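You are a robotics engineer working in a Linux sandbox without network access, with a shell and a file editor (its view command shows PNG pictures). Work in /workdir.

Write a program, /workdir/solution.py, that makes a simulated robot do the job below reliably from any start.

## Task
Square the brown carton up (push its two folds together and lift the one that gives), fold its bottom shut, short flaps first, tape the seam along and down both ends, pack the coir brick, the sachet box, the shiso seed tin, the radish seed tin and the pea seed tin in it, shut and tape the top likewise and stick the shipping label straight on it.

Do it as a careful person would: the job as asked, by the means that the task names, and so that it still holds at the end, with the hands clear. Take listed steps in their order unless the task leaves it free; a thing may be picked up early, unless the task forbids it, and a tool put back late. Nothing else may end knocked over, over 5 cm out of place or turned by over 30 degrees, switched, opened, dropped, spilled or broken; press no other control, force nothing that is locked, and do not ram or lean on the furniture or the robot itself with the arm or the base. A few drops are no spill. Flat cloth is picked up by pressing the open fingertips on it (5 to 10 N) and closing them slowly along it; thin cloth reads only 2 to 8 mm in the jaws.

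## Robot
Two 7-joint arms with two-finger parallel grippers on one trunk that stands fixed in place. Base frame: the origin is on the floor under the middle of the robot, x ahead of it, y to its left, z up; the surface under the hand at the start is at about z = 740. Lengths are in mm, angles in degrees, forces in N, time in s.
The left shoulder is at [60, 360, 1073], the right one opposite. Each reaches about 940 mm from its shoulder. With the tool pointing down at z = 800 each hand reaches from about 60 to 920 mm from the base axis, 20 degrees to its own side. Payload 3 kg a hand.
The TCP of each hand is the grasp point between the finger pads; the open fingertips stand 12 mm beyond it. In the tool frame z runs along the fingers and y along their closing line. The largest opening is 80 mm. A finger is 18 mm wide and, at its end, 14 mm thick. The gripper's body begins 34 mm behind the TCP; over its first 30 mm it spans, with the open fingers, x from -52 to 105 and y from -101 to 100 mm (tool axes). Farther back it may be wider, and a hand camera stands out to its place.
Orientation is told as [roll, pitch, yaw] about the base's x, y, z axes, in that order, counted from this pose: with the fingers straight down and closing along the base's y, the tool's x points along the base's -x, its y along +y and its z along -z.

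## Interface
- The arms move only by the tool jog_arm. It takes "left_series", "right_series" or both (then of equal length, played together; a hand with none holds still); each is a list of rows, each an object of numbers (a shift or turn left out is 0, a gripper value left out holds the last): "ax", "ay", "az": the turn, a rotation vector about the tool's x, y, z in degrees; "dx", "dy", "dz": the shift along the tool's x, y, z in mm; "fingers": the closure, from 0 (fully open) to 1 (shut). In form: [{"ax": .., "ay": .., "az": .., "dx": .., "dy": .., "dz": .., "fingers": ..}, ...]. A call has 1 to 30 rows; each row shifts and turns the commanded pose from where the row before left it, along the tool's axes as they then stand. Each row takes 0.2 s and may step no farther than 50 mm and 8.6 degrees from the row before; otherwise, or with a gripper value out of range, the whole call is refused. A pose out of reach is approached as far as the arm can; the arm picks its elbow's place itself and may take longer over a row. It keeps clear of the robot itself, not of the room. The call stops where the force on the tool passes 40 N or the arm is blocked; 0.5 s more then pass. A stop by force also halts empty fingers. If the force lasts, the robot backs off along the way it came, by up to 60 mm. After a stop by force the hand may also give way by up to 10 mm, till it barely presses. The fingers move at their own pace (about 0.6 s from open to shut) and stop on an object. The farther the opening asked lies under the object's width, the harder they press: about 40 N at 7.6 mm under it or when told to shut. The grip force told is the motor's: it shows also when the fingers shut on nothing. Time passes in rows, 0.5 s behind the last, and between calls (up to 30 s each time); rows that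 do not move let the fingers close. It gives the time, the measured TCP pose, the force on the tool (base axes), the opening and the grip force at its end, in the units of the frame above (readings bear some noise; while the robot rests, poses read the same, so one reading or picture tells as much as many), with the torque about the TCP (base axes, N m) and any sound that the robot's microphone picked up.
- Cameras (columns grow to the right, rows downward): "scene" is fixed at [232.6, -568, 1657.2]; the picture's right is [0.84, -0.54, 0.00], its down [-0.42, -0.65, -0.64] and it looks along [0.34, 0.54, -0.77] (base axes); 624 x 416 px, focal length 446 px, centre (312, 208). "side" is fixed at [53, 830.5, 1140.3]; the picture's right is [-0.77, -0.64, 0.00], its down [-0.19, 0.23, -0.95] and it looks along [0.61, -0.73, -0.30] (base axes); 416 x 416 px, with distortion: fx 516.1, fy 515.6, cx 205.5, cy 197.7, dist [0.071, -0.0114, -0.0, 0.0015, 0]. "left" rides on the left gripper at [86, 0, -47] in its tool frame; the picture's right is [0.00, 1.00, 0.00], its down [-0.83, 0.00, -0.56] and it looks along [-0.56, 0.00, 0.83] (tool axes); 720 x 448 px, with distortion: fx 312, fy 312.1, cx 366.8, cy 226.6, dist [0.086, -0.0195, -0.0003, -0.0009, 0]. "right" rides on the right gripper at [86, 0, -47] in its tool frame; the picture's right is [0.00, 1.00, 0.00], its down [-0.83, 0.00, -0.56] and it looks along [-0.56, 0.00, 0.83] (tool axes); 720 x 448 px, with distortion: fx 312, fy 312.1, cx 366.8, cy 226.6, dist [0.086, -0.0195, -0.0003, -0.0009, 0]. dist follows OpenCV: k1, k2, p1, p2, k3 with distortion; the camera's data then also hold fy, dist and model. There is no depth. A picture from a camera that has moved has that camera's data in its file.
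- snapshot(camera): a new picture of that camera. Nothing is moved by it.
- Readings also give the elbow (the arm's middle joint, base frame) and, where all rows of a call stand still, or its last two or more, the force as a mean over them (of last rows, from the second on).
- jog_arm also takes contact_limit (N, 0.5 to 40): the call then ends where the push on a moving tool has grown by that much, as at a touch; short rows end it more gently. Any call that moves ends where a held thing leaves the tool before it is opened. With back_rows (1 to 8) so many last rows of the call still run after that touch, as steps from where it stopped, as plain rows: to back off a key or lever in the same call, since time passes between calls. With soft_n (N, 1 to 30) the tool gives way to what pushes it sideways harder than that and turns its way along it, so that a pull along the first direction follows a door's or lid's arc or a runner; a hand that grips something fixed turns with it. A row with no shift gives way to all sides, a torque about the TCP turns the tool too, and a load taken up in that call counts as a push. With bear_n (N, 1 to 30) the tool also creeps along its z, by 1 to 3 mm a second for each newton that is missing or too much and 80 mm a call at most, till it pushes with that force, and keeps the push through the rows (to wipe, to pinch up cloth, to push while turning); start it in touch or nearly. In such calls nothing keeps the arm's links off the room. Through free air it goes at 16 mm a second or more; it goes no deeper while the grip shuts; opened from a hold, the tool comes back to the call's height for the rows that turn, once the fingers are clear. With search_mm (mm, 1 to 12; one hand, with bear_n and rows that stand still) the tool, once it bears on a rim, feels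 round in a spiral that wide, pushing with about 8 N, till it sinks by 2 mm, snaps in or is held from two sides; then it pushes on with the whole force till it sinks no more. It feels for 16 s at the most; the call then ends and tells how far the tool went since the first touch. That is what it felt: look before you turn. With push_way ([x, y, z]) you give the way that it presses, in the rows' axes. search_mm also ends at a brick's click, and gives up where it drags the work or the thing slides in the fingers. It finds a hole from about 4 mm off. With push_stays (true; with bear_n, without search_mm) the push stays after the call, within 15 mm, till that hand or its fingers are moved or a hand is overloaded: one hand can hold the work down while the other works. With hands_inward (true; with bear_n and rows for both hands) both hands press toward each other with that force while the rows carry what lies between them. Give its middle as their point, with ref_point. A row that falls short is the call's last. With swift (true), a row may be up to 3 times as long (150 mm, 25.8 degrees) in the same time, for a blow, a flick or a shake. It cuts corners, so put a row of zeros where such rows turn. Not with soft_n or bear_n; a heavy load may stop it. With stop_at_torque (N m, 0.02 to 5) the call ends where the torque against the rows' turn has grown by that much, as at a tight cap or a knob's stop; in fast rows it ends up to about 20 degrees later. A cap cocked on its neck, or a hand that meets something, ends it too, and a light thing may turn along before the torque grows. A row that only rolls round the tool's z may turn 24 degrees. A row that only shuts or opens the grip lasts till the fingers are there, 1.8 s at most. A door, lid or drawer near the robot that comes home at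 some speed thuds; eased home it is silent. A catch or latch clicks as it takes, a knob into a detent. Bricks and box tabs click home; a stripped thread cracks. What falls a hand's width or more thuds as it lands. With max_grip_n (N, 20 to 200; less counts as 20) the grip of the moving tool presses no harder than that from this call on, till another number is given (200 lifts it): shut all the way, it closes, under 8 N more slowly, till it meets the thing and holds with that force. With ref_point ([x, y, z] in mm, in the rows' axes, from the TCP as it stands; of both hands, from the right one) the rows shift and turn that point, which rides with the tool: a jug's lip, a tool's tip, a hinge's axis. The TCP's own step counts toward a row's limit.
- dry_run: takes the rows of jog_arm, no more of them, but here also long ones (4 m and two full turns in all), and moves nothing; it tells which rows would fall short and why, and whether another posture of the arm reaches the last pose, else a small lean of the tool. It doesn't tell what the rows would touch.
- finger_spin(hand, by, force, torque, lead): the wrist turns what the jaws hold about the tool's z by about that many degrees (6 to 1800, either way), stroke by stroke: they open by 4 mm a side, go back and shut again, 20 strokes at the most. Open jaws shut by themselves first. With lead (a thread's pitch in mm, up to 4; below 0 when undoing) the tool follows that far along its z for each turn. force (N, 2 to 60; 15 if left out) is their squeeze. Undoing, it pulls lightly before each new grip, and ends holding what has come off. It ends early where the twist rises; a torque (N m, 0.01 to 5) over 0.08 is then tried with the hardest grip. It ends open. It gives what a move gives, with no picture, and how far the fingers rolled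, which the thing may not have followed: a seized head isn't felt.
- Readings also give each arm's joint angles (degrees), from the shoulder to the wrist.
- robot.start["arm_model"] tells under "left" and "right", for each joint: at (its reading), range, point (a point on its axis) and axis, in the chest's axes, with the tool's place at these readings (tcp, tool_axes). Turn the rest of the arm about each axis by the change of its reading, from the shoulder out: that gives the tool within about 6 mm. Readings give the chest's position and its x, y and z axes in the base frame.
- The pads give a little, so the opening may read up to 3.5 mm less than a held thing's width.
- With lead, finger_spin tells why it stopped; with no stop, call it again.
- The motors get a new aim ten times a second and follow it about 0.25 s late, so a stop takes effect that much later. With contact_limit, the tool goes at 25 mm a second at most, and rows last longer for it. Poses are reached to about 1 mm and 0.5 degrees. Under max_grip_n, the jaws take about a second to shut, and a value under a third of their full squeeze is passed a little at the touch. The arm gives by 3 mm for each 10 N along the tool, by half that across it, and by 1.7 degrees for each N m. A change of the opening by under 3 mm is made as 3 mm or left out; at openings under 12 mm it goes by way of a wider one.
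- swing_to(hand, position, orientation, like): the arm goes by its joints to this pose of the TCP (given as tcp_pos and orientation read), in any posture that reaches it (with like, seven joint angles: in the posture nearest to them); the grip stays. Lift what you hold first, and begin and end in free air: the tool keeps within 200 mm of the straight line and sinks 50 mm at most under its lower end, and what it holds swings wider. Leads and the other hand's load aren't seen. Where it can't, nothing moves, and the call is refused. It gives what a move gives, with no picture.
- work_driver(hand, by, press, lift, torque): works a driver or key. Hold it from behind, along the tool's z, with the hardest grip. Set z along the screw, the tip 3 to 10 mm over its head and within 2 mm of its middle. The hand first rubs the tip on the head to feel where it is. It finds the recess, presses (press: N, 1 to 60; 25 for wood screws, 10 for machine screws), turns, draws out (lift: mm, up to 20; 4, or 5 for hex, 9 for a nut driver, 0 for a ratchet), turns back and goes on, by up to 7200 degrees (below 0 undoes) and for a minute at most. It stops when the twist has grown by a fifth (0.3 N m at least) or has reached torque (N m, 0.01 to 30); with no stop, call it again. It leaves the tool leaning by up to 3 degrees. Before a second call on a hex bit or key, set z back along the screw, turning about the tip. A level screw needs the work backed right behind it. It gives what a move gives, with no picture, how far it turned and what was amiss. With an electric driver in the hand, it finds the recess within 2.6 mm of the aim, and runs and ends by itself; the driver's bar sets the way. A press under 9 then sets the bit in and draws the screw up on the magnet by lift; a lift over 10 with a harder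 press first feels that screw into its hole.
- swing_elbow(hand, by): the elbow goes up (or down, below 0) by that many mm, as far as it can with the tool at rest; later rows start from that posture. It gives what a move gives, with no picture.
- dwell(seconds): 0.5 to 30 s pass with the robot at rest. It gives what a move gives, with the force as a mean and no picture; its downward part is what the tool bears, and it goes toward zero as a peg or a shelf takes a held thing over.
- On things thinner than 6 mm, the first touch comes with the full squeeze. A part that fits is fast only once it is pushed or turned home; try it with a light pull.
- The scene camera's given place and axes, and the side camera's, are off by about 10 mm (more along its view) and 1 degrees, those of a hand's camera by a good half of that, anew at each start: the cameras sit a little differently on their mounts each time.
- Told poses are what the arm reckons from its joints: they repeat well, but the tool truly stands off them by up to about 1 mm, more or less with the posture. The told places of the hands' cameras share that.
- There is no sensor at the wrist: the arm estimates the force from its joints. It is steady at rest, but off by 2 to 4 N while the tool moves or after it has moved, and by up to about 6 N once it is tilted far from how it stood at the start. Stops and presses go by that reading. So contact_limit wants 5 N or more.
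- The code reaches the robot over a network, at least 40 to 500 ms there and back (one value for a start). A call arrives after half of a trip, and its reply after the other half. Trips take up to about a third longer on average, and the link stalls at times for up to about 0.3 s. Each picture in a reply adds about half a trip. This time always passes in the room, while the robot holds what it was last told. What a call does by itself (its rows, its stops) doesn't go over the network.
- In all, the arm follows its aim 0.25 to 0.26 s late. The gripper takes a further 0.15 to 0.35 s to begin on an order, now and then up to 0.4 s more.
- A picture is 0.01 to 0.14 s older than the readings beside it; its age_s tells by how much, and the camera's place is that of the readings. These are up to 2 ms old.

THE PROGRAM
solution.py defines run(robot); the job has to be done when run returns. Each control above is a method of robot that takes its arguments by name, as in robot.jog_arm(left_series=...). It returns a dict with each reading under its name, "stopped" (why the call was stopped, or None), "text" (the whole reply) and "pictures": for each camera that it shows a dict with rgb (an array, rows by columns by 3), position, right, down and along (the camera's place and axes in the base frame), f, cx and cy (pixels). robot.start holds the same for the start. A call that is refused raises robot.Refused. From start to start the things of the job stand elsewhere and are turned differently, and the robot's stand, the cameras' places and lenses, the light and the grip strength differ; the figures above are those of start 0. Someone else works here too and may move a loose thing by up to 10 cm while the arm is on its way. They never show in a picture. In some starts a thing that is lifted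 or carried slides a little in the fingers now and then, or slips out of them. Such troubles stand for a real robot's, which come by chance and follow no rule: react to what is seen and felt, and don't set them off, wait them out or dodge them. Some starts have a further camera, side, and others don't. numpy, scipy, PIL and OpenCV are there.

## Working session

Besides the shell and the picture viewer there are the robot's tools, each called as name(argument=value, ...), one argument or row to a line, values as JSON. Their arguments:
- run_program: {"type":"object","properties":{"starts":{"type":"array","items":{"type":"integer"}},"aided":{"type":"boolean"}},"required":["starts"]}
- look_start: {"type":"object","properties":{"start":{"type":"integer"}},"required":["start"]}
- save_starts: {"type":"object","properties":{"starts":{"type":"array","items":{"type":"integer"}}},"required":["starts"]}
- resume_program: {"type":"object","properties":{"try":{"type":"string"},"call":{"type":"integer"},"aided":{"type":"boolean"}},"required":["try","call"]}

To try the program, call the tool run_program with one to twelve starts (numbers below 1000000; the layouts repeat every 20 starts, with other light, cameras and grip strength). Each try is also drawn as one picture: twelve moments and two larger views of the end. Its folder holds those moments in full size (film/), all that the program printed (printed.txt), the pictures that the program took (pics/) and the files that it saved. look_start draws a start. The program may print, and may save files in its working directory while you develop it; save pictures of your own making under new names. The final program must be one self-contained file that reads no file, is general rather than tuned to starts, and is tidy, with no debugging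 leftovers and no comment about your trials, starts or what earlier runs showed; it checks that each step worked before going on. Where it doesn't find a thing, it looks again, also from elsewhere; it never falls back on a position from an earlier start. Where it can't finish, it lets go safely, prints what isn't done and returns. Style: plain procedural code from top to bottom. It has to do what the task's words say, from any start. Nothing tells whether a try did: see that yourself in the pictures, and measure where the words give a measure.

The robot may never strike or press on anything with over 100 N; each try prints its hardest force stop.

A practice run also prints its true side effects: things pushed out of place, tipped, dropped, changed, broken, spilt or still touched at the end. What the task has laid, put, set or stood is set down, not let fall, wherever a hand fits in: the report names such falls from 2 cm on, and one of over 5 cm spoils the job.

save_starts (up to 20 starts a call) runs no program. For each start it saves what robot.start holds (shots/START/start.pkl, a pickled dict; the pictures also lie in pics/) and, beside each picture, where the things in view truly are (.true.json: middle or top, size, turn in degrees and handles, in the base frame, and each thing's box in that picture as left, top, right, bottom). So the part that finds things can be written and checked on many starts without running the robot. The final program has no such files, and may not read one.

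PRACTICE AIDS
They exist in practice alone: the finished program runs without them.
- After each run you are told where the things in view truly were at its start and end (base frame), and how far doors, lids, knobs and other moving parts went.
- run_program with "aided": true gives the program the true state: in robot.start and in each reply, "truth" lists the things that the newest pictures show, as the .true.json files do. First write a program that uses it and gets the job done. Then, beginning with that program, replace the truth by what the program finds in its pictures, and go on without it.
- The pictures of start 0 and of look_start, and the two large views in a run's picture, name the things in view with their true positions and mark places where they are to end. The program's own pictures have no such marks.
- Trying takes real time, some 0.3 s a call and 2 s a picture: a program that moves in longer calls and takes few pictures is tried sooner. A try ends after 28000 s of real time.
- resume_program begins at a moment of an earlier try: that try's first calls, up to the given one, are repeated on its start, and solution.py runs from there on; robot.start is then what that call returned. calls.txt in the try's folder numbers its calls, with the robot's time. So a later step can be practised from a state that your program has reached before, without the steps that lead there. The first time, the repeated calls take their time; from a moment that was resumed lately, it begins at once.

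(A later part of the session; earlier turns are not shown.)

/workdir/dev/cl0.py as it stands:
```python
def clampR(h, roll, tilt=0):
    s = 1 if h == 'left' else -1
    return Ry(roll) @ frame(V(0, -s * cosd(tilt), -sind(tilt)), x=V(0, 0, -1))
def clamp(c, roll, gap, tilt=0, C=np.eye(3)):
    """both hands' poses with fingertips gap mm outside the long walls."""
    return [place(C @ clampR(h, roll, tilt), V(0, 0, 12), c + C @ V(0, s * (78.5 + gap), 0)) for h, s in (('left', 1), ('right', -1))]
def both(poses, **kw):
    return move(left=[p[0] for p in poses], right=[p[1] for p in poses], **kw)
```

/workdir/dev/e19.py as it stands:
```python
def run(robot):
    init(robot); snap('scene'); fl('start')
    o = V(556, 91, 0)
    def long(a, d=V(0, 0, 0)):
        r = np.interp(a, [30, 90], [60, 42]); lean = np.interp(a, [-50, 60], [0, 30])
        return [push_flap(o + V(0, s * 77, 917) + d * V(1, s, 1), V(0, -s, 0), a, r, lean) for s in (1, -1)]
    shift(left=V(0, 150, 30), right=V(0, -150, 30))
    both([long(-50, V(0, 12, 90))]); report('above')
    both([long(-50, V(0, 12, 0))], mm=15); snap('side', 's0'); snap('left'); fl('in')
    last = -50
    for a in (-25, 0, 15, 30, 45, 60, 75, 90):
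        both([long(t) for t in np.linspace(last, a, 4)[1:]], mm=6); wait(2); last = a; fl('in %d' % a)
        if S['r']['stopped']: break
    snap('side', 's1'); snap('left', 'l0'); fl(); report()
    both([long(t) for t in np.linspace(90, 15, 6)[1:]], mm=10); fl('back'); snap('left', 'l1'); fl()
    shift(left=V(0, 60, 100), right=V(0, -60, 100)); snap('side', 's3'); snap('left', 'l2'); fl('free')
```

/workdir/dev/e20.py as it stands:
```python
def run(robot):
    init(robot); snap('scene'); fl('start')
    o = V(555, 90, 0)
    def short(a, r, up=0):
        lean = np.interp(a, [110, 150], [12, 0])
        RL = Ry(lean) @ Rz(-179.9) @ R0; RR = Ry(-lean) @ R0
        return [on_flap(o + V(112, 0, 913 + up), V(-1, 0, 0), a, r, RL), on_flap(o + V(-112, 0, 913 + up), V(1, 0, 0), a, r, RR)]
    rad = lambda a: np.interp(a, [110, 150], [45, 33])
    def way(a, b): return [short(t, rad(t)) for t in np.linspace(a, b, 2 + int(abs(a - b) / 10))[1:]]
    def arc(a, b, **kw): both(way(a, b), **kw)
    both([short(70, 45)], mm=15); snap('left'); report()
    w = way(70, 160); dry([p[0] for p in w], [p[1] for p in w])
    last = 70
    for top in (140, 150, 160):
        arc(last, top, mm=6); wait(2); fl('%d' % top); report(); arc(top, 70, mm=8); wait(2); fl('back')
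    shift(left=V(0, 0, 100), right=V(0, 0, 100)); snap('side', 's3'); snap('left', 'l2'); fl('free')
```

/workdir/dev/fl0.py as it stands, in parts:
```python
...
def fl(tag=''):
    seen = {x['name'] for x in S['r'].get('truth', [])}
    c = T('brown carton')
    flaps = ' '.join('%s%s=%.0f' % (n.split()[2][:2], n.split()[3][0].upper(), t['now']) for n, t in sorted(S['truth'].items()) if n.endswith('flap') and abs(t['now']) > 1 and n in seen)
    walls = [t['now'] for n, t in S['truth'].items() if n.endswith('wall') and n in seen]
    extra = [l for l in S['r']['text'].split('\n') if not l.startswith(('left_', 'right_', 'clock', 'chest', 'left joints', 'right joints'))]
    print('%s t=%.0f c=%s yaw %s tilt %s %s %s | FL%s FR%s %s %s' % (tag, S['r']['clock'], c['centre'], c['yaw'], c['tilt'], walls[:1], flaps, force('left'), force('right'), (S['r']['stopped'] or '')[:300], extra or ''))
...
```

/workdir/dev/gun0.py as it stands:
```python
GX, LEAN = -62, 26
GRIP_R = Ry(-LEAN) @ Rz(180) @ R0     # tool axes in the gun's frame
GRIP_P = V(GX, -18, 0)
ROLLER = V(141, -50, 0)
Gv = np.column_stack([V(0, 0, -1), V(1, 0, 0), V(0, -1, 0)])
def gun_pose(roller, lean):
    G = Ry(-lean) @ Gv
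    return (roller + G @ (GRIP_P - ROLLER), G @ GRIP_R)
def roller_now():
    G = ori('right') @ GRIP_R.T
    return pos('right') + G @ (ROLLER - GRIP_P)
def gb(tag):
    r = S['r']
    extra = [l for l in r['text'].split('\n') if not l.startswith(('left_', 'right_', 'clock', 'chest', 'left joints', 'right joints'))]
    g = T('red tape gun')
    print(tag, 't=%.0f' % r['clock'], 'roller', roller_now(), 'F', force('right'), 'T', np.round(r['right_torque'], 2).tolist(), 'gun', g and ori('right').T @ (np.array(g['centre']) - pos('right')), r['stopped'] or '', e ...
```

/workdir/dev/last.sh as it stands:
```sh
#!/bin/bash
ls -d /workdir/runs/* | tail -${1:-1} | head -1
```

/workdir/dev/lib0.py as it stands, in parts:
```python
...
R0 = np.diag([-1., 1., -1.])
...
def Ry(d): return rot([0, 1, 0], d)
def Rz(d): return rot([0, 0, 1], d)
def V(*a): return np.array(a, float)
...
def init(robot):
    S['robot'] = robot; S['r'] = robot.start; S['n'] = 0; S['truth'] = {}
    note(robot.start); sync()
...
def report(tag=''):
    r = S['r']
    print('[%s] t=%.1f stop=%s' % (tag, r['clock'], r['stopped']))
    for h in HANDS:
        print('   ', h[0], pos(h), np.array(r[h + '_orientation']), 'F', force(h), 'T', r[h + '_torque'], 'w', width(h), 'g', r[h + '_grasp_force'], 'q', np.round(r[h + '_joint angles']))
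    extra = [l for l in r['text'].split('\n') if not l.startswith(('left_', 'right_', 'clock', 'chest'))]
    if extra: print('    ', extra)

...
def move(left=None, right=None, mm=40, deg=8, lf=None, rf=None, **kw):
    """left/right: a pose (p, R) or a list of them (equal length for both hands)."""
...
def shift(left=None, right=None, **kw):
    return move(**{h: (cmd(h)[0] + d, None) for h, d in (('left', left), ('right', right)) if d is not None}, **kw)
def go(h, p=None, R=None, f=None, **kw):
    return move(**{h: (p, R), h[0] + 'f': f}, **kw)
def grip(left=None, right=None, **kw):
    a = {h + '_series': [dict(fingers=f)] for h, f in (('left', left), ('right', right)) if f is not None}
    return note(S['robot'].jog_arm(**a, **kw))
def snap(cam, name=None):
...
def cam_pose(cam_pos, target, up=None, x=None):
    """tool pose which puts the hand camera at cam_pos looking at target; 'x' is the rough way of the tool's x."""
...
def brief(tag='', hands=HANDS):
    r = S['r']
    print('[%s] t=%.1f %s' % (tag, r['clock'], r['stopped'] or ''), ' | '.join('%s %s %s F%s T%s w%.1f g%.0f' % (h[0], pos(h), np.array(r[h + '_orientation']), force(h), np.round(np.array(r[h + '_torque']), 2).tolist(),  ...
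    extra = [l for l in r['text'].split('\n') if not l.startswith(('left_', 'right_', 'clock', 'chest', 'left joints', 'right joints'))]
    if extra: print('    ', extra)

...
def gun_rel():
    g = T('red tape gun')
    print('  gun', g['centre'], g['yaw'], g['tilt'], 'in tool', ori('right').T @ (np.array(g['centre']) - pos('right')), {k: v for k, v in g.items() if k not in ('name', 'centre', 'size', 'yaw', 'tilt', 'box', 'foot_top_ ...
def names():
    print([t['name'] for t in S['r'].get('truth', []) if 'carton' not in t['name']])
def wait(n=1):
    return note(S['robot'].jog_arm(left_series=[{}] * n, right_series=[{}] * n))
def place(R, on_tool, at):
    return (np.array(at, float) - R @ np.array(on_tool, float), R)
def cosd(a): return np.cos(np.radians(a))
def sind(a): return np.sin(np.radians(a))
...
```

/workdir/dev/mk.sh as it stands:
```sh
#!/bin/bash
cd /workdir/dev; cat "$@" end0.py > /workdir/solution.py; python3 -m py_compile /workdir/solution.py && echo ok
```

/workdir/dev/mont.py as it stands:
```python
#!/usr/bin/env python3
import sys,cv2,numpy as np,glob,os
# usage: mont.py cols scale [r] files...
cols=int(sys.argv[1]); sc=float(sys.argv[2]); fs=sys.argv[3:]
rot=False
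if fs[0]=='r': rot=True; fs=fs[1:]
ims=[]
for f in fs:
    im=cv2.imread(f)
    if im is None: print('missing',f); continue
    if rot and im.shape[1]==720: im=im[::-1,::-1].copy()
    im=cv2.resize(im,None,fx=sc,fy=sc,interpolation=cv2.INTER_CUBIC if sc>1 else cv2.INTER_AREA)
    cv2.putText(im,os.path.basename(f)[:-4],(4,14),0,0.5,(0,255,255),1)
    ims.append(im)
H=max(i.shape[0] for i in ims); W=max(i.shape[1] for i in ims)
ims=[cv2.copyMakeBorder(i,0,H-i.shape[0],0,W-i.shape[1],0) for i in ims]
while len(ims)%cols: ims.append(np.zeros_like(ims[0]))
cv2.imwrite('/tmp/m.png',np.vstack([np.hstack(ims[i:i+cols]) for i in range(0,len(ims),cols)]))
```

resume_program(
  try="023_start16",
  call=92,
  aided=true,
)

```text
start 16: the program ran to its end; ended at 168 s after 9 calls; force stops 0; side effects: kit carton left bottom is still touched; kit carton right bottom is still touched; picture: runs/026_start16/film.png
truly, at the start (base frame, mm): brown carton middle [560.0, 105.0, 742.0], turned -90.0 degrees; coir brick middle [514.0, 429.0, 763.0], turned 44.0 degrees; brown carton inside top [515.0, 105.0, 818.0], turned -90.0 degrees; sachet box middle [606.0, 323.0, 761.0], turned 37.0 degrees; shiso seed tin middle [691.0, 368.0, 766.0], turned 33.0 degrees; radish seed tin middle [631.0, 438.0, 766.0], turned 43.0 degrees; pea seed tin middle [571.0, 507.0, 766.0], turned 53.0 degrees; shipping label middle [622.0, -400.0, 815.0], turned -90.0 degrees; brown carton back bottom flap middle [471.0, -45.0, 751.0], turned to 0.0 degrees (shut 90.0, open 0.0); brown carton right bottom flap middle [475.0, -80.0, 744.0], turned to -0.0 degrees (shut 90.0, open 0.0); brown carton back wall middle [560.0, -45.0, 751.0], turned to 178.0 degrees (shut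 90.0, open 0.0); brown carton right wall middle [560.0, -80.0, 744.0], turned to 2.0 degrees (shut 90.0, open 0.0); picking board middle [595.0, 406.0, 743.0], turned 41.0 degrees; brown carton back top flap middle [649.0, -45.0, 751.0], turned to 0.0 degrees (shut 90.0, open 0.0); brown carton right top flap middle [645.0, -80.0, 744.0], turned to -0.0 degrees (shut 90.0, open 0.0); brown carton front bottom flap middle [471.0, 105.0, 742.0], turned to 0.0 degrees (shut 90.0, open 0.0)
truly, at the end (base frame, mm): brown carton middle [555.0, 168.0, 866.0], turned -180.0 degrees; coir brick middle [514.0, 429.0, 763.0], turned 44.0 degrees; brown carton inside top [556.0, 91.0, 911.0], turned -180.0 degrees; sachet box middle [606.0, 323.0, 761.0], turned 37.0 degrees; shiso seed tin middle [691.0, 368.0, 766.0], turned 33.0 degrees; radish seed tin middle [631.0, 438.0, 766.0], turned 43.0 degrees; pea seed tin middle [571.0, 507.0, 766.0], turned 53.0 degrees; shipping label middle [622.0, -400.0, 815.0], turned -90.0 degrees; brown carton right bottom flap middle [477.0, 89.0, 897.0], turned to 115.5 degrees (shut 90.0, open 0.0); brown carton left bottom flap middle [633.0, 92.0, 895.0], turned to 119.3 degrees (shut 90.0, open 0.0); brown carton left wall middle [666.0, 91.0, 866.0], turned to 88.3 degrees (shut 90.0, open 0.0); brown carton right wall middle [442.0, 90.0, 866.0], turned to 88.3 degrees (shut 90.0, open 0.0); brown carton back wall middle [553.0, 14.0, 866.0], turned to 91.7 degrees (shut 90.0, open 0.0); brown carton back bottom flap middle [553.0, -15.0, 942.0], turned to -49.4 degrees (shut 90.0, open 0.0); brown carton front bottom flap middle [555.0, 197.0, 942.0], turned to -49.6 degrees (shut 90.0, open 0.0); brown carton left top flap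 middle [666.0, 91.0, 782.0], turned to 0.0 degrees (shut 90.0, open 0.0)
truly, parts that move: brown carton back bottom flap turns from 90 (shut) to 0 (open) degrees: 0 at the start, -49.4 to 0 on the way, -49.4 at the end; brown carton right bottom flap turns from 90 (shut) to 0 (open) degrees: -0 at the start, -0 to 115.5 on the way, 115.5 at the end; brown carton back wall turns from 90 (shut) to 0 (open) degrees: 178 at the start, 91.7 to 178 on the way, 91.7 at the end; brown carton right wall turns from 90 (shut) to 0 (open) degrees: 2 at the start, 2 to 88.3 on the way, 88.3 at the end; brown carton back top flap turns from 90 (shut) to 0 (open) degrees: 0 at the start, 0 to 0 on the way, 0 at the end; brown carton right top flap turns from 90 (shut) to 0 (open) degrees: -0 at the start, -0 to 1.3 on the way, 1.3 at the end; brown carton front bottom flap turns from 90 (shut) to 0 (open) degrees: 0 at the start, -49.6 to 0 on the way, -49.6 at the end; brown carton left bottom flap turns from 90 (shut) to 0 (open) degrees: 75.9 at the start, 75.9 to 119.3 on the way, 119.3 at the end
```

```bash
cd /workdir/dev; d=$(./last.sh); echo $d; cat $d/log.txt
```

```text
/workdir/runs/026_start16
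start t=159 c=[557.0, 168.0, 866.0] yaw -179.0 tilt 90 [88.0] baB=-49 frB=-50 leB=76 riB=75 riT=1 | FL[0.4 0.5 0.1] FR[-0.2  0.8 -0.9]  
[] t=162.1 stop=None
    l [627.2  89.6 942.5] [  -0.1  -11.9 -179.8] F [ 0.  -1.2  1.9] T [0.26, -0.04, 0.07] w 0.0 g 15.6 q [ -30.   58.   73.   94.  -48.   81. -127.]
    r [482.   90.2 943.8] [  0.1 -12.1   0.3] F [-0.8  0.6  0.2] T [0.11, 0.0, 0.09] w 0.0 g 16.4 q [  3.  26.  48. 116. -40.  45.  75.]
     ["left joints allow a turn about the tool's z of: [90.0, -220.0]", "right joints allow a turn about the tool's z of: [50.0, -300.0]"]
DRY every row is in reach
STOPPED stopped in row 9 (left hand): the arm was blocked (hand on something outside); the commanded pose is now the measured one
[] t=165.6 stop=stopped in row 9 (left hand): the arm was blocked (hand on something outside); the commanded pose is now the measured one
    l [627.5  89.2 911.2] [  -0.1   -9.5 -179.9] F [ 0.  -0.1  3.2] T [0.17, 0.03, -0.02] w 0.0 g 15.2 q [ -30.   59.   72.   97.  -52.   76. -126.]
    r [483.   90.2 912.7] [ 0.2 -9.4  0. ] F [1.  1.4 1.4] T [-0.14, 0.11, 0.07] w 0.0 g 16.0 q [  3.  30.  47. 115. -42.  45.  76.]
     ["left joints allow a turn about the tool's z of: [90.0, -70.0]", "right joints allow a turn about the tool's z of: [50.0, -300.0]", 'stops so far: 1', 'stopped in row 9 (left hand): the arm was blocked (hand on something outside); the commanded pose is now the measured one']
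     {'centre': [555.0, 168.0, 866.0], 'size': [220.0, 101.0, 4.0], 'yaw': -180.0, 'tilt': 90}
    right bottom flap {'centre': [477.0, 89.0, 897.0], 'axis': [0.02, 1.0, 0.0], 'pivot': [442.0, 90.0, 913.0], 'now': 115.5}
    left bottom flap {'centre': [633.0, 92.0, 895.0], 'axis': [-0.02, -1.0, 0.0], 'pivot': [666.0, 91.0, 913.0], 'now': 119.3}
    left wall {'centre': [666.0, 91.0, 866.0], 'axis': [0.0, 0.0, 1.0], 'pivot': [662.0, 17.0, 866.0], 'now': 88.3}
    right wall {'centre': [442.0, 90.0, 866.0], 'axis': [0.0, 0.0, 1.0], 'pivot': [445.0, 165.0, 866.0], 'now': 88.3}
    back wall {'centre': [553.0, 14.0, 866.0], 'axis': [0.0, 0.0, 1.0], 'pivot': [442.0, 15.0, 866.0], 'now': 91.7}
    back bottom flap {'centre': [553.0, -15.0, 942.0], 'axis': [-1.0, -0.01, 0.0], 'pivot': [553.0, 14.0, 917.0], 'now': -49.4}
    front bottom flap {'centre': [555.0, 197.0, 942.0], 'axis': [1.0, 0.01, 0.0], 'pivot': [555.0, 168.0, 917.0], 'now': -49.6}
    left top flap {'centre': [666.0, 91.0, 782.0], 'axis': [0.02, 1.0, 0.0], 'pivot': [666.0, 91.0, 820.0], 'now': 0.0}
    right top flap {'centre': [443.0, 90.0, 782.0], 'axis': [-0.02, -1.0, 0.0], 'pivot': [442.0, 90.0, 820.0], 'now': 1.3}
```

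```bash
cd /workdir/dev; sed -i 's/lean = np.interp(a, \[110, 150\], \[12, 0\])/lean = np.interp(a, [130, 160], [22, 14])/; s/\[110, 150\], \[45, 33\]/[100, 150], [42, 35]/; /dry(/d' e20.py; ./mk.sh lib0.py cl0.py fl0.py e20.py
```

```text
ok
```

resume_program(
  try="023_start16",
  call=92,
  aided=true,
)

```text
start 16: the program ran to its end; ended at 190 s after 18 calls; force stops 0; side effects: none; picture: runs/027_start16/film.png
truly, at the start (base frame, mm): brown carton middle [560.0, 105.0, 742.0], turned -90.0 degrees; coir brick middle [514.0, 429.0, 763.0], turned 44.0 degrees; brown carton inside top [515.0, 105.0, 818.0], turned -90.0 degrees; sachet box middle [606.0, 323.0, 761.0], turned 37.0 degrees; shiso seed tin middle [691.0, 368.0, 766.0], turned 33.0 degrees; radish seed tin middle [631.0, 438.0, 766.0], turned 43.0 degrees; pea seed tin middle [571.0, 507.0, 766.0], turned 53.0 degrees; shipping label middle [622.0, -400.0, 815.0], turned -90.0 degrees; brown carton back bottom flap middle [471.0, -45.0, 751.0], turned to 0.0 degrees (shut 90.0, open 0.0); brown carton right bottom flap middle [475.0, -80.0, 744.0], turned to -0.0 degrees (shut 90.0, open 0.0); brown carton back wall middle [560.0, -45.0, 751.0], turned to 178.0 degrees (shut 90.0, open 0.0); brown carton right wall middle [560.0, -80.0, 744.0], turned to 2.0 degrees (shut 90.0, open 0.0); picking board middle [595.0, 406.0, 743.0], turned 41.0 degrees; brown carton back top flap middle [649.0, -45.0, 751.0], turned to 0.0 degrees (shut 90.0, open 0.0); brown carton right top flap middle [645.0, -80.0, 744.0], turned to -0.0 degrees (shut 90.0, open 0.0); brown carton front bottom flap middle [471.0, 105.0, 742.0], turned to 0.0 degrees (shut 90.0, open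 0.0)
truly, at the end (base frame, mm): brown carton middle [558.0, 167.0, 866.0], turned -180.0 degrees; coir brick middle [514.0, 429.0, 763.0], turned 44.0 degrees; brown carton inside top [558.0, 90.0, 911.0], turned -180.0 degrees; sachet box middle [606.0, 323.0, 761.0], turned 37.0 degrees; shiso seed tin middle [691.0, 368.0, 766.0], turned 33.0 degrees; radish seed tin middle [631.0, 438.0, 766.0], turned 43.0 degrees; pea seed tin middle [571.0, 507.0, 766.0], turned 53.0 degrees; shipping label middle [622.0, -400.0, 815.0], turned -90.0 degrees; brown carton left bottom flap middle [629.0, 92.0, 910.0], turned to 95.2 degrees (shut 90.0, open 0.0); brown carton right bottom flap middle [481.0, 88.0, 909.0], turned to 96.1 degrees (shut 90.0, open 0.0); brown carton front bottom flap middle [557.0, 196.0, 942.0], turned to -49.7 degrees (shut 90.0, open 0.0); brown carton back bottom flap middle [552.0, -16.0, 942.0], turned to -49.4 degrees (shut 90.0, open 0.0); brown carton left wall middle [667.0, 91.0, 866.0], turned to 87.4 degrees (shut 90.0, open 0.0); brown carton right wall middle [443.0, 89.0, 866.0], turned to 87.4 degrees (shut 90.0, open 0.0); brown carton back wall middle [552.0, 13.0, 866.0], turned to 92.6 degrees (shut 90.0, open 0.0); brown carton left top flap middle [667.0, 91.0, 782.0], turned to 0.0 degrees (shut 90.0, open 0.0)
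truly, parts that move: brown carton back bottom flap turns from 90 (shut) to 0 (open) degrees: 0 at the start, -59.4 to 0 on the way, -49.4 at the end; brown carton right bottom flap turns from 90 (shut) to 0 (open) degrees: -0 at the start, -0 to 157.5 on the way, 96.1 at the end; brown carton back wall turns from 90 (shut) to 0 (open) degrees: 178 at the start, 92 to 178 on the way, 92.6 at the end; brown carton right wall turns from 90 (shut) to 0 (open) degrees: 2 at the start, 2 to 88 on the way, 87.4 at the end; brown carton back top flap turns from 90 (shut) to 0 (open) degrees: 0 at the start, 0 to 0 on the way, 0 at the end; brown carton right top flap turns from 90 (shut) to 0 (open) degrees: -0 at the start, -0 to 1.3 on the way, 1.3 at the end; brown carton front bottom flap turns from 90 (shut) to 0 (open) degrees: 0 at the start, -58.2 to 0 on the way, -49.7 at the end; brown carton left bottom flap turns from 90 (shut) to 0 (open) degrees: 75.9 at the start, 75.9 to 155.3 on the way, 95.2 at the end
```

```bash
cd /workdir/dev; d=$(./last.sh); echo $d; cat $d/log.txt
```

```text
/workdir/runs/027_start16
start t=159 c=[557.0, 168.0, 866.0] yaw -179.0 tilt 90 [88.0] baB=-49 frB=-50 leB=76 riB=75 riT=1 | FL[0.4 0.5 0.1] FR[-0.2  0.8 -0.9]  
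[] t=162.1 stop=None
    l [630.2  90.1 940.5] [  -0.1  -22.5 -179.8] F [ 0.  -1.5  2. ] T [0.3, -0.17, 0.06] w 0.0 g 15.6 q [ -24.   62.   71.   83.  -42.   92. -131.]
    r [480.5  89.9 941.5] [ -0.1 -21.9   0.1] F [-0.5  0.8  0.1] T [0.04, 0.04, 0.04] w 0.0 g 15.8 q [  7.  22.  44. 119. -53.  41.  87.]
     ["left joints allow a turn about the tool's z of: [80.0, -270.0]", "right joints allow a turn about the tool's z of: [30.0, -300.0]"]
140 t=166 c=[557.0, 168.0, 866.0] yaw -179.0 tilt 90 [87.9] baB=-55 frB=-50 leB=137 riB=138 riT=1 | FL[-3.  -0.5  5.3] FR[3.3 0.8 3.3]  
[] t=166.5 stop=None
    l [638.4  89.4 903.8] [  0.5 -19.6 179.8] F [-3.  -0.5  5.3] T [0.22, -0.18, 0.11] w 0.0 g 15.8 q [ -24.   64.   70.   85.  -46.   86. -131.]
    r [471.6  90.3 904.5] [ -0.2 -19.6   0.1] F [3.3 0.8 3.3] T [-0.01, 0.14, 0.12] w 0.0 g 16.0 q [  7.  27.  44. 119. -56.  40.  90.]
     ["left joints allow a turn about the tool's z of: [80.0, -270.0]", "right joints allow a turn about the tool's z of: [30.0, -300.0]"]
back t=170 c=[557.0, 168.0, 866.0] yaw -179.0 tilt 90 [87.7] baB=-49 frB=-50 leB=80 riB=80 riT=1 | FL[ 0.5 -1.7 -0.1] FR[ 0.6 -0.3  0.1]  
150 t=174 c=[558.0, 167.0, 866.0] yaw -179.0 tilt 90 [87.5] baB=-57 frB=-51 leB=146 riB=147 riT=1 | FL[-3.9  0.1  6. ] FR[ 3.7 -0.2  5.5]  
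[] t=174.3 stop=None
    l [642.9  89.  900.9] [  0.5 -17.1 179.8] F [-3.9  0.1  6. ] T [0.12, -0.13, -0.05] w 0.0 g 15.1 q [ -25.   64.   70.   86.  -48.   84. -130.]
    r [468.1  89.9 900.8] [  0.6 -16.9  -0.1] F [ 3.7 -0.2  5.5] T [0.21, 0.17, -0.07] w 0.0 g 15.7 q [  7.  28.  44. 120. -53.  39.  87.]
     ["left joints allow a turn about the tool's z of: [80.0, -270.0]", "right joints allow a turn about the tool's z of: [40.0, -300.0]"]
back t=178 c=[558.0, 167.0, 866.0] yaw -179.0 tilt 90 [87.5] baB=-49 frB=-50 leB=85 riB=85 riT=1 | FL[ 0.2  0.2 -0.8] FR[0.2 0.8 0. ]  
160 t=182 c=[557.0, 167.0, 866.0] yaw -180.0 tilt 90 [87.5] baB=-59 frB=-58 leB=155 riB=158 riT=1 | FL[-5.1 -0.2  8.4] FR[4.1 0.4 5.3]  
[] t=182.4 stop=None
    l [646.1  88.8 897.7] [  0.4 -14.3 179.6] F [-5.1 -0.2  8.4] T [0.08, -0.32, -0.05] w 0.0 g 15.1 q [ -26.   63.   70.   88.  -50.   81. -130.]
    r [463.3  90.5 896.8] [  0.2 -14.2   0.2] F [4.1 0.4 5.3] T [0.02, 0.17, 0.02] w 0.0 g 15.7 q [  6.  29.  46. 119. -50.  40.  85.]
     ["left joints allow a turn about the tool's z of: [80.0, -270.0]", "right joints allow a turn about the tool's z of: [40.0, -300.0]"]
back t=186 c=[558.0, 167.0, 866.0] yaw -180.0 tilt 90 [87.4] baB=-49 frB=-50 leB=95 riB=96 riT=1 | FL[ 1.1 -0.4 -0.4] FR[-0.7  0.7  0.9]  
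free t=189 c=[558.0, 167.0, 866.0] yaw -180.0 tilt 90 [87.4] baB=-49 frB=-50 leB=95 riB=96 riT=1 | FL[ 1.1 -0.9  0.8] FR[-1.4  0.6 -0.3]  
```

```bash
cd /workdir/dev; tail -3 /workdir/runs/027_start16/calls.txt; sed -i 's/o = V(556, 91, 0)/o = V(555, 90, 0)/' e19.py; ./mk.sh lib0.py cl0.py fl0.py e19.py
```

```text
108 188.8 s jog_arm
109 189.2 s snapshot
110 189.7 s snapshot
ok
```

resume_program(
  try="027_start16",
  call=108,
  aided=true,
)

```text
start 16: the program ran to its end; ended at 230 s after 29 calls; force stops 0; side effects: none; picture: runs/028_start16/film.png
truly, at the start (base frame, mm): brown carton middle [560.0, 105.0, 742.0], turned -90.0 degrees; coir brick middle [514.0, 429.0, 763.0], turned 44.0 degrees; brown carton inside top [515.0, 105.0, 818.0], turned -90.0 degrees; sachet box middle [606.0, 323.0, 761.0], turned 37.0 degrees; shiso seed tin middle [691.0, 368.0, 766.0], turned 33.0 degrees; radish seed tin middle [631.0, 438.0, 766.0], turned 43.0 degrees; pea seed tin middle [571.0, 507.0, 766.0], turned 53.0 degrees; shipping label middle [622.0, -400.0, 815.0], turned -90.0 degrees; brown carton back bottom flap middle [471.0, -45.0, 751.0], turned to 0.0 degrees (shut 90.0, open 0.0); brown carton right bottom flap middle [475.0, -80.0, 744.0], turned to -0.0 degrees (shut 90.0, open 0.0); brown carton back wall middle [560.0, -45.0, 751.0], turned to 178.0 degrees (shut 90.0, open 0.0); brown carton right wall middle [560.0, -80.0, 744.0], turned to 2.0 degrees (shut 90.0, open 0.0); picking board middle [595.0, 406.0, 743.0], turned 41.0 degrees; brown carton back top flap middle [649.0, -45.0, 751.0], turned to 0.0 degrees (shut 90.0, open 0.0); brown carton right top flap middle [645.0, -80.0, 744.0], turned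 to -0.0 degrees (shut 90.0, open 0.0); brown carton front bottom flap middle [471.0, 105.0, 742.0], turned to 0.0 degrees (shut 90.0, open 0.0)
truly, at the end (base frame, mm): brown carton middle [557.0, 167.0, 866.0], turned -180.0 degrees; coir brick middle [514.0, 429.0, 763.0], turned 44.0 degrees; sachet box middle [606.0, 323.0, 761.0], turned 37.0 degrees; shiso seed tin middle [691.0, 368.0, 766.0], turned 33.0 degrees; radish seed tin middle [631.0, 438.0, 766.0], turned 43.0 degrees; pea seed tin middle [571.0, 507.0, 766.0], turned 53.0 degrees; shipping label middle [622.0, -400.0, 815.0], turned -90.0 degrees; brown carton back bottom flap middle [551.0, 40.0, 945.0], turned to 43.0 degrees (shut 90.0, open 0.0); brown carton front bottom flap middle [557.0, 140.0, 945.0], turned to 44.1 degrees (shut 90.0, open 0.0); brown carton back wall middle [551.0, 13.0, 866.0], turned to 92.6 degrees (shut 90.0, open 0.0); brown carton left bottom flap middle [628.0, 92.0, 913.0], turned to 90.5 degrees (shut 90.0, open 0.0); brown carton right bottom flap middle [480.0, 89.0, 912.0], turned to 91.5 degrees (shut 90.0, open 0.0); brown carton left wall middle [666.0, 90.0, 866.0], turned to 87.4 degrees (shut 90.0, open 0.0); brown carton right wall middle [442.0, 90.0, 866.0], turned to 87.4 degrees (shut 90.0, open 0.0); brown carton back top flap middle [551.0, 14.0, 778.0], turned to 0.9 degrees (shut 90.0, open 0.0); brown carton front top flap middle [557.0, 167.0, 778.0], turned to 0.7 degrees (shut 90.0, open 0.0)
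truly, parts that move: brown carton back bottom flap turns from 90 (shut) to 0 (open) degrees: 0 at the start, -59.4 to 83.6 on the way, 43 at the end; brown carton right bottom flap turns from 90 (shut) to 0 (open) degrees: -0 at the start, -0 to 157.5 on the way, 91.5 at the end; brown carton back wall turns from 90 (shut) to 0 (open) degrees: 178 at the start, 92 to 178 on the way, 92.6 at the end; brown carton right wall turns from 90 (shut) to 0 (open) degrees: 2 at the start, 2 to 88 on the way, 87.4 at the end; brown carton back top flap turns from 90 (shut) to 0 (open) degrees: 0 at the start, 0 to 1 on the way, 0.9 at the end; brown carton right top flap turns from 90 (shut) to 0 (open) degrees: -0 at the start, -0 to 1.3 on the way, 1.3 at the end; brown carton front bottom flap turns from 90 (shut) to 0 (open) degrees: 0 at the start, -58.2 to 84.9 on the way, 44.1 at the end; brown carton left bottom flap turns from 90 (shut) to 0 (open) degrees: 75.9 at the start, 75.9 to 155.3 on the way, 90.5 at the end
```

```bash
cd /workdir/dev; d=$(./last.sh); echo $d; cat $d/log.txt; tail -4 $d/calls.txt; ./mont.py 3 0.7 $d/l0.png $d/l1.png $d/l2.png
```

```text
/workdir/runs/028_start16
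start t=189 c=[558.0, 167.0, 866.0] yaw -180.0 tilt 90 [87.4] baB=-49 frB=-50 leB=95 riB=96 riT=1 | FL[ 1.1 -0.9  0.8] FR[-1.4  0.6 -0.3]  
[above] t=195.4 stop=None
    l [ 554.8  246.3 1052.4] [ -0.3   0.  -90.2] F [2.  0.1 0.7] T [0.17, 0.25, 0.12] w 0.0 g 14.8 q [-85.  26. 104. 126. -28.  64. -56.]
    r [ 555.5  -67.7 1052.3] [ 0.3 -0.1 90. ] F [-0.6  0.6  0.6] T [-0.14, 0.06, 0.0] w 0.0 g 15.7 q [  3.   6.  28. 114.  -3.  60. -57.]
     ["left joints allow a turn about the tool's z of: [170.0, -190.0]", "right joints allow a turn about the tool's z of: [170.0, -150.0]"]
in t=198 c=[558.0, 167.0, 866.0] yaw -180.0 tilt 90 [87.4] baB=-49 frB=-50 leB=95 riB=96 | FL[1.5 0.5 1. ] FR[-1.2  0.1  0.1]  
in -25 t=202 c=[557.0, 167.0, 866.0] yaw -179.0 tilt 90 [87.4] baB=-26 frB=-24 leB=94 riB=94 | FL[1.4 1.6 0.7] FR[ 0.2 -0.8 -0.2]  
in 0 t=206 c=[557.0, 166.0, 866.0] yaw -180.0 tilt 90 [87.4] baB=3 frB=4 leB=92 riB=92 | FL[ 1.2  2.8 -0.3] FR[-0.5 -1.4 -0.4]  
in 15 t=209 c=[557.0, 166.0, 866.0] yaw -180.0 tilt 90 [87.4] baB=23 frB=23 leB=92 riB=92 | FL[1.4 2.3 1.6] FR[ 0.  -2.4  1.6]  
in 30 t=212 c=[557.0, 166.0, 866.0] yaw -180.0 tilt 90 [87.6] baB=30 frB=30 leB=91 riB=92 | FL[2.9 3.4 1.7] FR[ 0.  -3.2  0.9]  
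in 45 t=215 c=[557.0, 167.0, 866.0] yaw -180.0 tilt 90 [87.4] baB=44 frB=45 leB=91 riB=92 | FL[2.6 0.8 4.5] FR[ 0.4 -0.8  5.7]  
in 60 t=218 c=[557.0, 167.0, 866.0] yaw -180.0 tilt 90 [87.4] baB=59 frB=59 leB=91 riB=92 | FL[ 1.9 -0.7  4.1] FR[ 0.2 -1.1  6.4]  
in 75 t=220 c=[557.0, 167.0, 866.0] yaw -180.0 tilt 90 [87.4] baB=70 frB=71 leB=91 riB=92 | FL[ 1.6 -3.3  8. ] FR[0.7 3.  9.5]  
in 90 t=223 c=[557.0, 167.0, 866.0] yaw -180.0 tilt 90 [87.4] baB=83 frB=85 leB=91 riB=92 | FL[ 1.8 -4.9  8.2] FR[ 0.7  5.5 10.3]  
 t=223 c=[557.0, 167.0, 866.0] yaw -180.0 tilt 90 [87.4] baB=84 frB=85 leB=91 riB=92 | FL[ 1.8 -4.9  8.2] FR[ 0.7  5.5 10.3]  
[] t=223.1 stop=None
    l [554.3 127.2 937.7] [  0.1 -30.3 -90.2] F [ 1.8 -4.9  8.2] T [0.17, 0.08, -0.01] w 0.0 g 15.2 q [-60.  43.  78. 134. -26.  30. -57.]
    r [554.6  51.4 938. ] [ -0.3 -30.2  90.2] F [ 0.7  5.5 10.3] T [0.09, 0.09, -0.07] w 0.0 g 15.1 q [ -2.  26.  40. 119.  20.  25. -74.]
     ["left joints allow a turn about the tool's z of: [180.0, -220.0]", "right joints allow a turn about the tool's z of: [210.0, -190.0]"]
back t=227 c=[557.0, 167.0, 866.0] yaw -180.0 tilt 90 [87.4] baB=43 frB=44 leB=90 riB=92 | FL[ 1.  -0.1  0.6] FR[0.7 0.3 1. ]  
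 t=227 c=[557.0, 167.0, 866.0] yaw -180.0 tilt 90 [87.4] baB=43 frB=44 leB=90 riB=92 | FL[ 1.  -0.1  0.6] FR[0.7 0.3 1. ]  
free t=229 c=[557.0, 167.0, 866.0] yaw -180.0 tilt 90 [87.4] baB=43 frB=44 leB=90 riB=92 | FL[ 1.3 -0.4 -0.4] FR[-0.5  1.   0.5]  
134 227.1 s snapshot
135 228.8 s jog_arm
136 229.2 s snapshot
137 229.7 s snapshot
```

View /tmp/m.png

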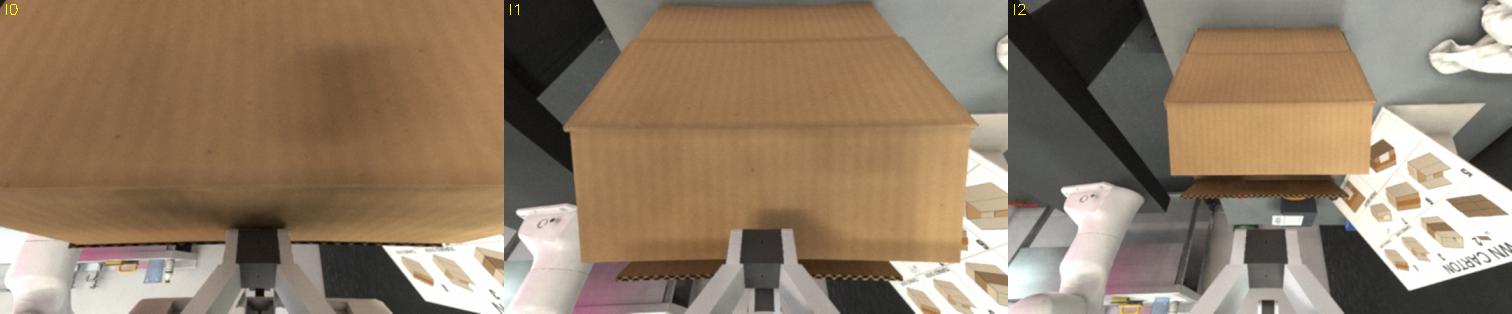

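```bash
cd /workdir/dev; cat > e21.py <<'E'
def run(robot):
    init(robot); snap('scene'); fl('start')
    o = V(554, 90, 0)
    G = Rz(10); g = V(605, -250, 769)
    h = g + G @ GRIP_P
    RL = Ry(-20) @ R0
    move(right=(h + V(0, 0, 200), G @ Rz(90) @ R0), left=place(RL, V(0, 0, 12), o + V(-75, 0, 1000)), rf=0.4, lf=0.2)
    go('right', h + V(0, 0, 120), G @ GRIP_R)
    go('right', h + V(0, 0, 20), mm=20)
    go('right', h, mm=5, contact_limit=6)
    grip(right=1); wait(2); snap('right', 'g0'); gun_rel()
    go('right', h + V(0, 0, 30), mm=10)
    go('right', h + V(-60, 0, 250), mm=25); gun_rel()
    move(right=gun_pose(o + V(150, -250, 960), 0), mm=30, deg=6); wait(3); report('upright'); snap('right'); gun_rel()
    snap('left')
    move(left=place(RL, V(9, 0, 12), o + V(-75, 0, 965)), mm=10); fl('touch')
    for z in (940, 925, 919, 916, 913):
        move(left=place(RL, V(9, 0, 12), o + V(-75, 0, z)), mm=4); wait(2); fl('z %d' % z); brief('', ['left'])
    move(right=[gun_pose(o + V(150, 0, 960), 0), gun_pose(o + V(140, 0, 865), 0)], mm=20); wait(2); report('at wall'); snap('side', 's0'); snap('right', 'r0'); snap('scene', 'c0')
E
./mk.sh lib0.py cl0.py fl0.py gun0.py e21.py
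```

```text
ok
```

resume_program(
  try="028_start16",
  call=135,
  aided=true,
)

```text
start 16: the program ran to its end; ended at 280 s after 30 calls; force stops 0; side effects: kit carton back bottom is still touched; kit carton front bottom is still touched; kit gun is still touched; picture: runs/029_start16/film.png
truly, at the start (base frame, mm): brown carton middle [560.0, 105.0, 742.0], turned -90.0 degrees; coir brick middle [514.0, 429.0, 763.0], turned 44.0 degrees; brown carton inside top [515.0, 105.0, 818.0], turned -90.0 degrees; sachet box middle [606.0, 323.0, 761.0], turned 37.0 degrees; shiso seed tin middle [691.0, 368.0, 766.0], turned 33.0 degrees; radish seed tin middle [631.0, 438.0, 766.0], turned 43.0 degrees; pea seed tin middle [571.0, 507.0, 766.0], turned 53.0 degrees; shipping label middle [622.0, -400.0, 815.0], turned -90.0 degrees; brown carton back bottom flap middle [471.0, -45.0, 751.0], turned to 0.0 degrees (shut 90.0, open 0.0); brown carton right bottom flap middle [475.0, -80.0, 744.0], turned to -0.0 degrees (shut 90.0, open 0.0); brown carton back wall middle [560.0, -45.0, 751.0], turned to 178.0 degrees (shut 90.0, open 0.0); brown carton right wall middle [560.0, -80.0, 744.0], turned to 2.0 degrees (shut 90.0, open 0.0); picking board middle [595.0, 406.0, 743.0], turned 41.0 degrees; brown carton back top flap middle [649.0, -45.0, 751.0], turned to 0.0 degrees (shut 90.0, open 0.0); brown carton right top flap middle [645.0, -80.0, 744.0], turned to -0.0 degrees (shut 90.0, open 0.0); brown carton front bottom flap middle [471.0, 105.0, 742.0], turned to 0.0 degrees (shut 90.0, open 0.0)
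truly, at the end (base frame, mm): brown carton middle [557.0, 167.0, 866.0], turned -180.0 degrees; coir brick middle [514.0, 429.0, 763.0], turned 44.0 degrees; brown carton inside top [557.0, 90.0, 911.0], turned -180.0 degrees; sachet box middle [606.0, 323.0, 761.0], turned 37.0 degrees; shiso seed tin middle [691.0, 368.0, 766.0], turned 33.0 degrees; radish seed tin middle [631.0, 438.0, 766.0], turned 43.0 degrees; pea seed tin middle [571.0, 507.0, 766.0], turned 53.0 degrees; shipping label middle [622.0, -400.0, 815.0], turned -90.0 degrees; brown carton right bottom flap middle [480.0, 89.0, 912.0], turned to 91.4 degrees (shut 90.0, open 0.0); brown carton back bottom flap middle [551.0, 52.0, 917.0], turned to 90.3 degrees (shut 90.0, open 0.0); brown carton right wall middle [442.0, 90.0, 866.0], turned to 87.4 degrees (shut 90.0, open 0.0); brown carton front bottom flap middle [557.0, 129.0, 917.0], turned to 90.3 degrees (shut 90.0, open 0.0); red tape gun middle [744.0, 92.0, 1007.0], turned 88.0 degrees; brown carton back wall middle [551.0, 13.0, 866.0], turned to 92.6 degrees (shut 90.0, open 0.0); brown carton left bottom flap middle [628.0, 92.0, 913.0], turned to 90.5 degrees (shut 90.0, open 0.0); brown carton right top flap middle [443.0, 90.0, 781.0], turned to 1.2 degrees (shut 90.0, open 0.0)
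truly, parts that move: brown carton back bottom flap turns from 90 (shut) to 0 (open) degrees: 0 at the start, -49.4 to 90.3 on the way, 90.3 at the end; brown carton right bottom flap turns from 90 (shut) to 0 (open) degrees: -0 at the start, -0 to 96.1 on the way, 91.4 at the end; brown carton back wall turns from 90 (shut) to 0 (open) degrees: 178 at the start, 92.4 to 178 on the way, 92.6 at the end; brown carton right wall turns from 90 (shut) to 0 (open) degrees: 2 at the start, 2 to 87.6 on the way, 87.4 at the end; brown carton back top flap turns from 90 (shut) to 0 (open) degrees: 0 at the start, 0 to 1 on the way, 0.9 at the end; brown carton right top flap turns from 90 (shut) to 0 (open) degrees: -0 at the start, -0 to 1.3 on the way, 1.2 at the end; brown carton front bottom flap turns from 90 (shut) to 0 (open) degrees: 0 at the start, -49.7 to 90.3 on the way, 90.3 at the end; brown carton left bottom flap turns from 90 (shut) to 0 (open) degrees: 95.2 at the start, 90.5 to 95.2 on the way, 90.5 at the end
```

```bash
cd /workdir/dev; d=$(./last.sh); echo $d; cat $d/log.txt; tail -4 $d/calls.txt; ./mont.py 3 0.8 $d/s0.png $d/r0.png $d/c0.png
```

```text
/workdir/runs/029_start16
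start t=229 c=[557.0, 167.0, 866.0] yaw -180.0 tilt 90 [92.6] baB=43 frB=44 leB=90 riB=92 | FL[ 1.3 -0.4 -0.4] FR[-0.5  1.   0.5]  
  gun [606.0, -252.0, 769.0] 9.0 0 in tool [ 54.4 -17.   26.8] {'handles': [[516.0, -285.0, 769.0]]}
  gun [544.0, -251.0, 1017.0] 10.0 1 in tool [ 53.4 -17.7  28.9] {'handles': [[455.0, -285.0, 1020.0]]}
[upright] t=255.7 stop=None
    l [ 475.4   89.1 1010.8] [  0.2 -19.9   0. ] F [1.2 0.4 0.2] T [0.25, 0.19, 0.15] w 64.0 g 0.0 q [-107.   13.  141.  144.  -35.   34.   62.]
    r [ 737.1 -160.1 1163.5] [ -0.3 -63.8  90.5] F [-1.4  0.5 -2.3] T [-0.05, 0.27, -0.23] w 21.9 g 19.8 q [-50.  52.  78.  90.  14.  57. -84.]
     ["left joints allow a turn about the tool's z of: [290.0, -60.0]", "right joints allow a turn about the tool's z of: [220.0, -160.0]"]
  gun [754.0, -158.0, 1103.0] 88.0 91 in tool [ 53.4 -16.8  28.6] {'handles': [[737.0, -160.0, 1196.0]]}
touch t=258 c=[557.0, 167.0, 866.0] yaw -180.0 tilt 90 [92.6] baB=45 frB=45 leB=90 riB=92 riT=1 | FL[0.9 0.6 1.8] FR[-0.9  0.4 -2.2]  
z 940 t=262 c=[557.0, 167.0, 866.0] yaw -180.0 tilt 90 [92.6] baB=63 frB=64 leB=90 riB=92 riT=1 | FL[2.  0.1 8.1] FR[-0.8  0.4 -2.5]  
[] t=262.1  l [484.1  88.3 955.7] [  0.2 -20.    0. ] F[2.  0.1 8.1] T[-0.03, 0.28, 0.2] w63.7 g0
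z 925 t=265 c=[557.0, 167.0, 866.0] yaw -180.0 tilt 90 [92.6] baB=78 frB=79 leB=90 riB=92 riT=1 | FL[ 1.2 -0.3 11.3] FR[-0.6  1.2 -2.4]  
[] t=265.1  l [484.1  88.7 942.6] [  0.  -19.9   0.1] F[ 1.2 -0.3 11.3] T[0.09, 0.07, -0.13] w62.9 g0
z 919 t=268 c=[557.0, 167.0, 866.0] yaw -180.0 tilt 90 [92.6] baB=85 frB=85 leB=90 riB=92 riT=1 | FL[ 1.4 -0.5 12.1] FR[-0.6  1.3 -2.4]  
[] t=267.6  l [484.   88.8 937.4] [  0.  -20.    0.1] F[ 1.4 -0.5 12.1] T[0.1, 0.17, -0.11] w62.4 g0
z 916 t=270 c=[557.0, 167.0, 866.0] yaw -180.0 tilt 90 [92.6] baB=89 frB=89 leB=90 riB=92 riT=1 | FL[ 3.   0.2 12.6] FR[-0.5  1.2 -2.4]  
[] t=270.0  l [484.1  88.8 934.3] [  0.  -20.    0.1] F[ 3.   0.2 12.6] T[0.21, 0.14, -0.05] w62.1 g0
z 913 t=272 c=[557.0, 167.0, 866.0] yaw -180.0 tilt 90 [92.6] baB=90 frB=90 leB=90 riB=92 riT=1 | FL[ 0.2 -0.1 16.6] FR[-0.7  1.2 -2.3]  
[] t=272.4  l [483.9  88.8 933.3] [  0.  -20.    0.1] F[ 0.2 -0.1 16.6] T[0.17, 0.25, 0.06] w62.1 g0
[at wall] t=278.2 stop=None
    l [483.9  88.7 933.3] [  0.  -20.    0.1] F [ 0.2 -0.1 16.6] T [0.16, 0.26, 0.03] w 62.1 g 0.1 q [-103.   -1.  135.  146.  -31.   19.   60.]
    r [ 726.4   89.7 1067.4] [ -0.3 -63.8  90.5] F [-0.3  0.7 -1.3] T [-0.1, 0.31, 0.01] w 21.9 g 19.8 q [-17.  60.  67.  82.  10.  36. -80.]
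     ["left joints allow a turn about the tool's z of: [270.0, -60.0]", "right joints allow a turn about the tool's z of: [220.0, -160.0]"]
162 278.2 s jog_arm
163 278.6 s snapshot
164 279.0 s snapshot
165 279.6 s snapshot
```

View /tmp/m.png

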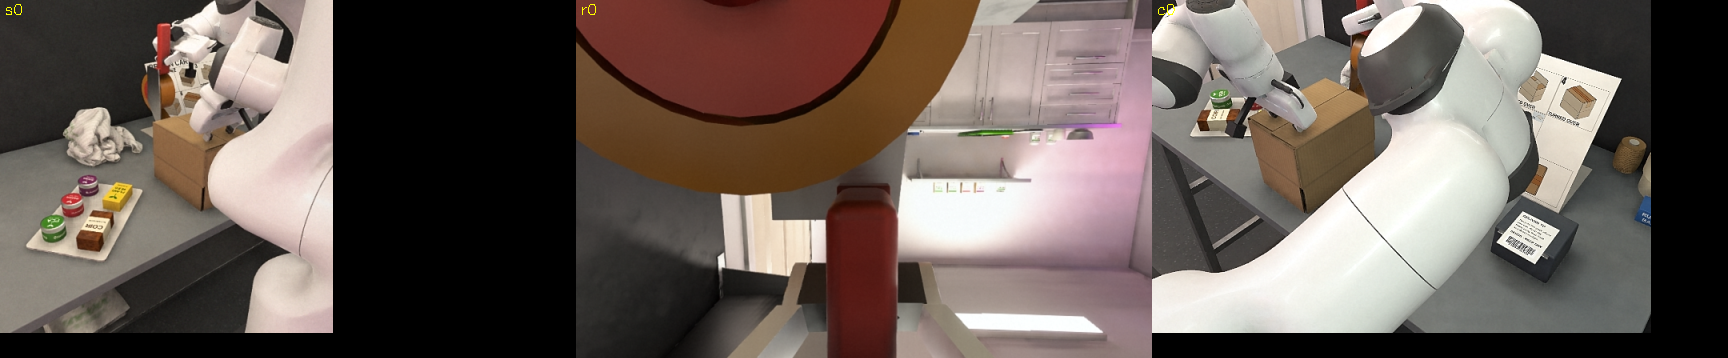

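```bash
cd /workdir/dev; cat >> gun0.py <<'E'
def seam_way(s, top, press):
    """roller centre (x, z) at path length s: s<0 on the far wall, then round the edge, along the top, round and down the near wall."""
    r = 12 - press; L = 113.75; q = np.pi * 6
    if s < 0: return L + r, top + s
    if s < q: a = s / q * 90; return L + r * cosd(a), top + r * sind(a)
    s -= q
    if s < 2 * L: return L - s, top + r
    s -= 2 * L
    if s < q: a = s / q * 90; return -L - r * sind(a), top + r * cosd(a)
    return -L - r, top - (s - q)
E
cat > e22.py <<'E'
def run(robot):
    init(robot); snap('side'); fl('start'); names()
    o = V(554, 90, 0); top = 918.75
    def at(s, press, lean=0):
        x, z = seam_way(s, top, press); return gun_pose(o + V(x, 0, z), lean)
    move(right=at(-54, -3), mm=5); gb('near')
    for p in (0, 2, 4):
        move(right=at(-54, p), mm=1); wait(2); gb('press %d' % p); fl()
    for s in (-35, -15, 0, 10, 19, 35, 60):
        move(right=at(s, 4), mm=4); wait(2); gb('s %d' % s); fl()
    snap('side', 's0'); names()
    shift(left=V(-20, 0, 60), mm=10); fl('left off')
    move(left=cam_pose(o + V(130, 260, 1000), o + V(90, 0, 920), x=[0, 0, 1])); snap('left', 'l0'); fl(); names(); report()
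E
./mk.sh lib0.py cl0.py fl0.py gun0.py e22.py
```

```text
ok
```

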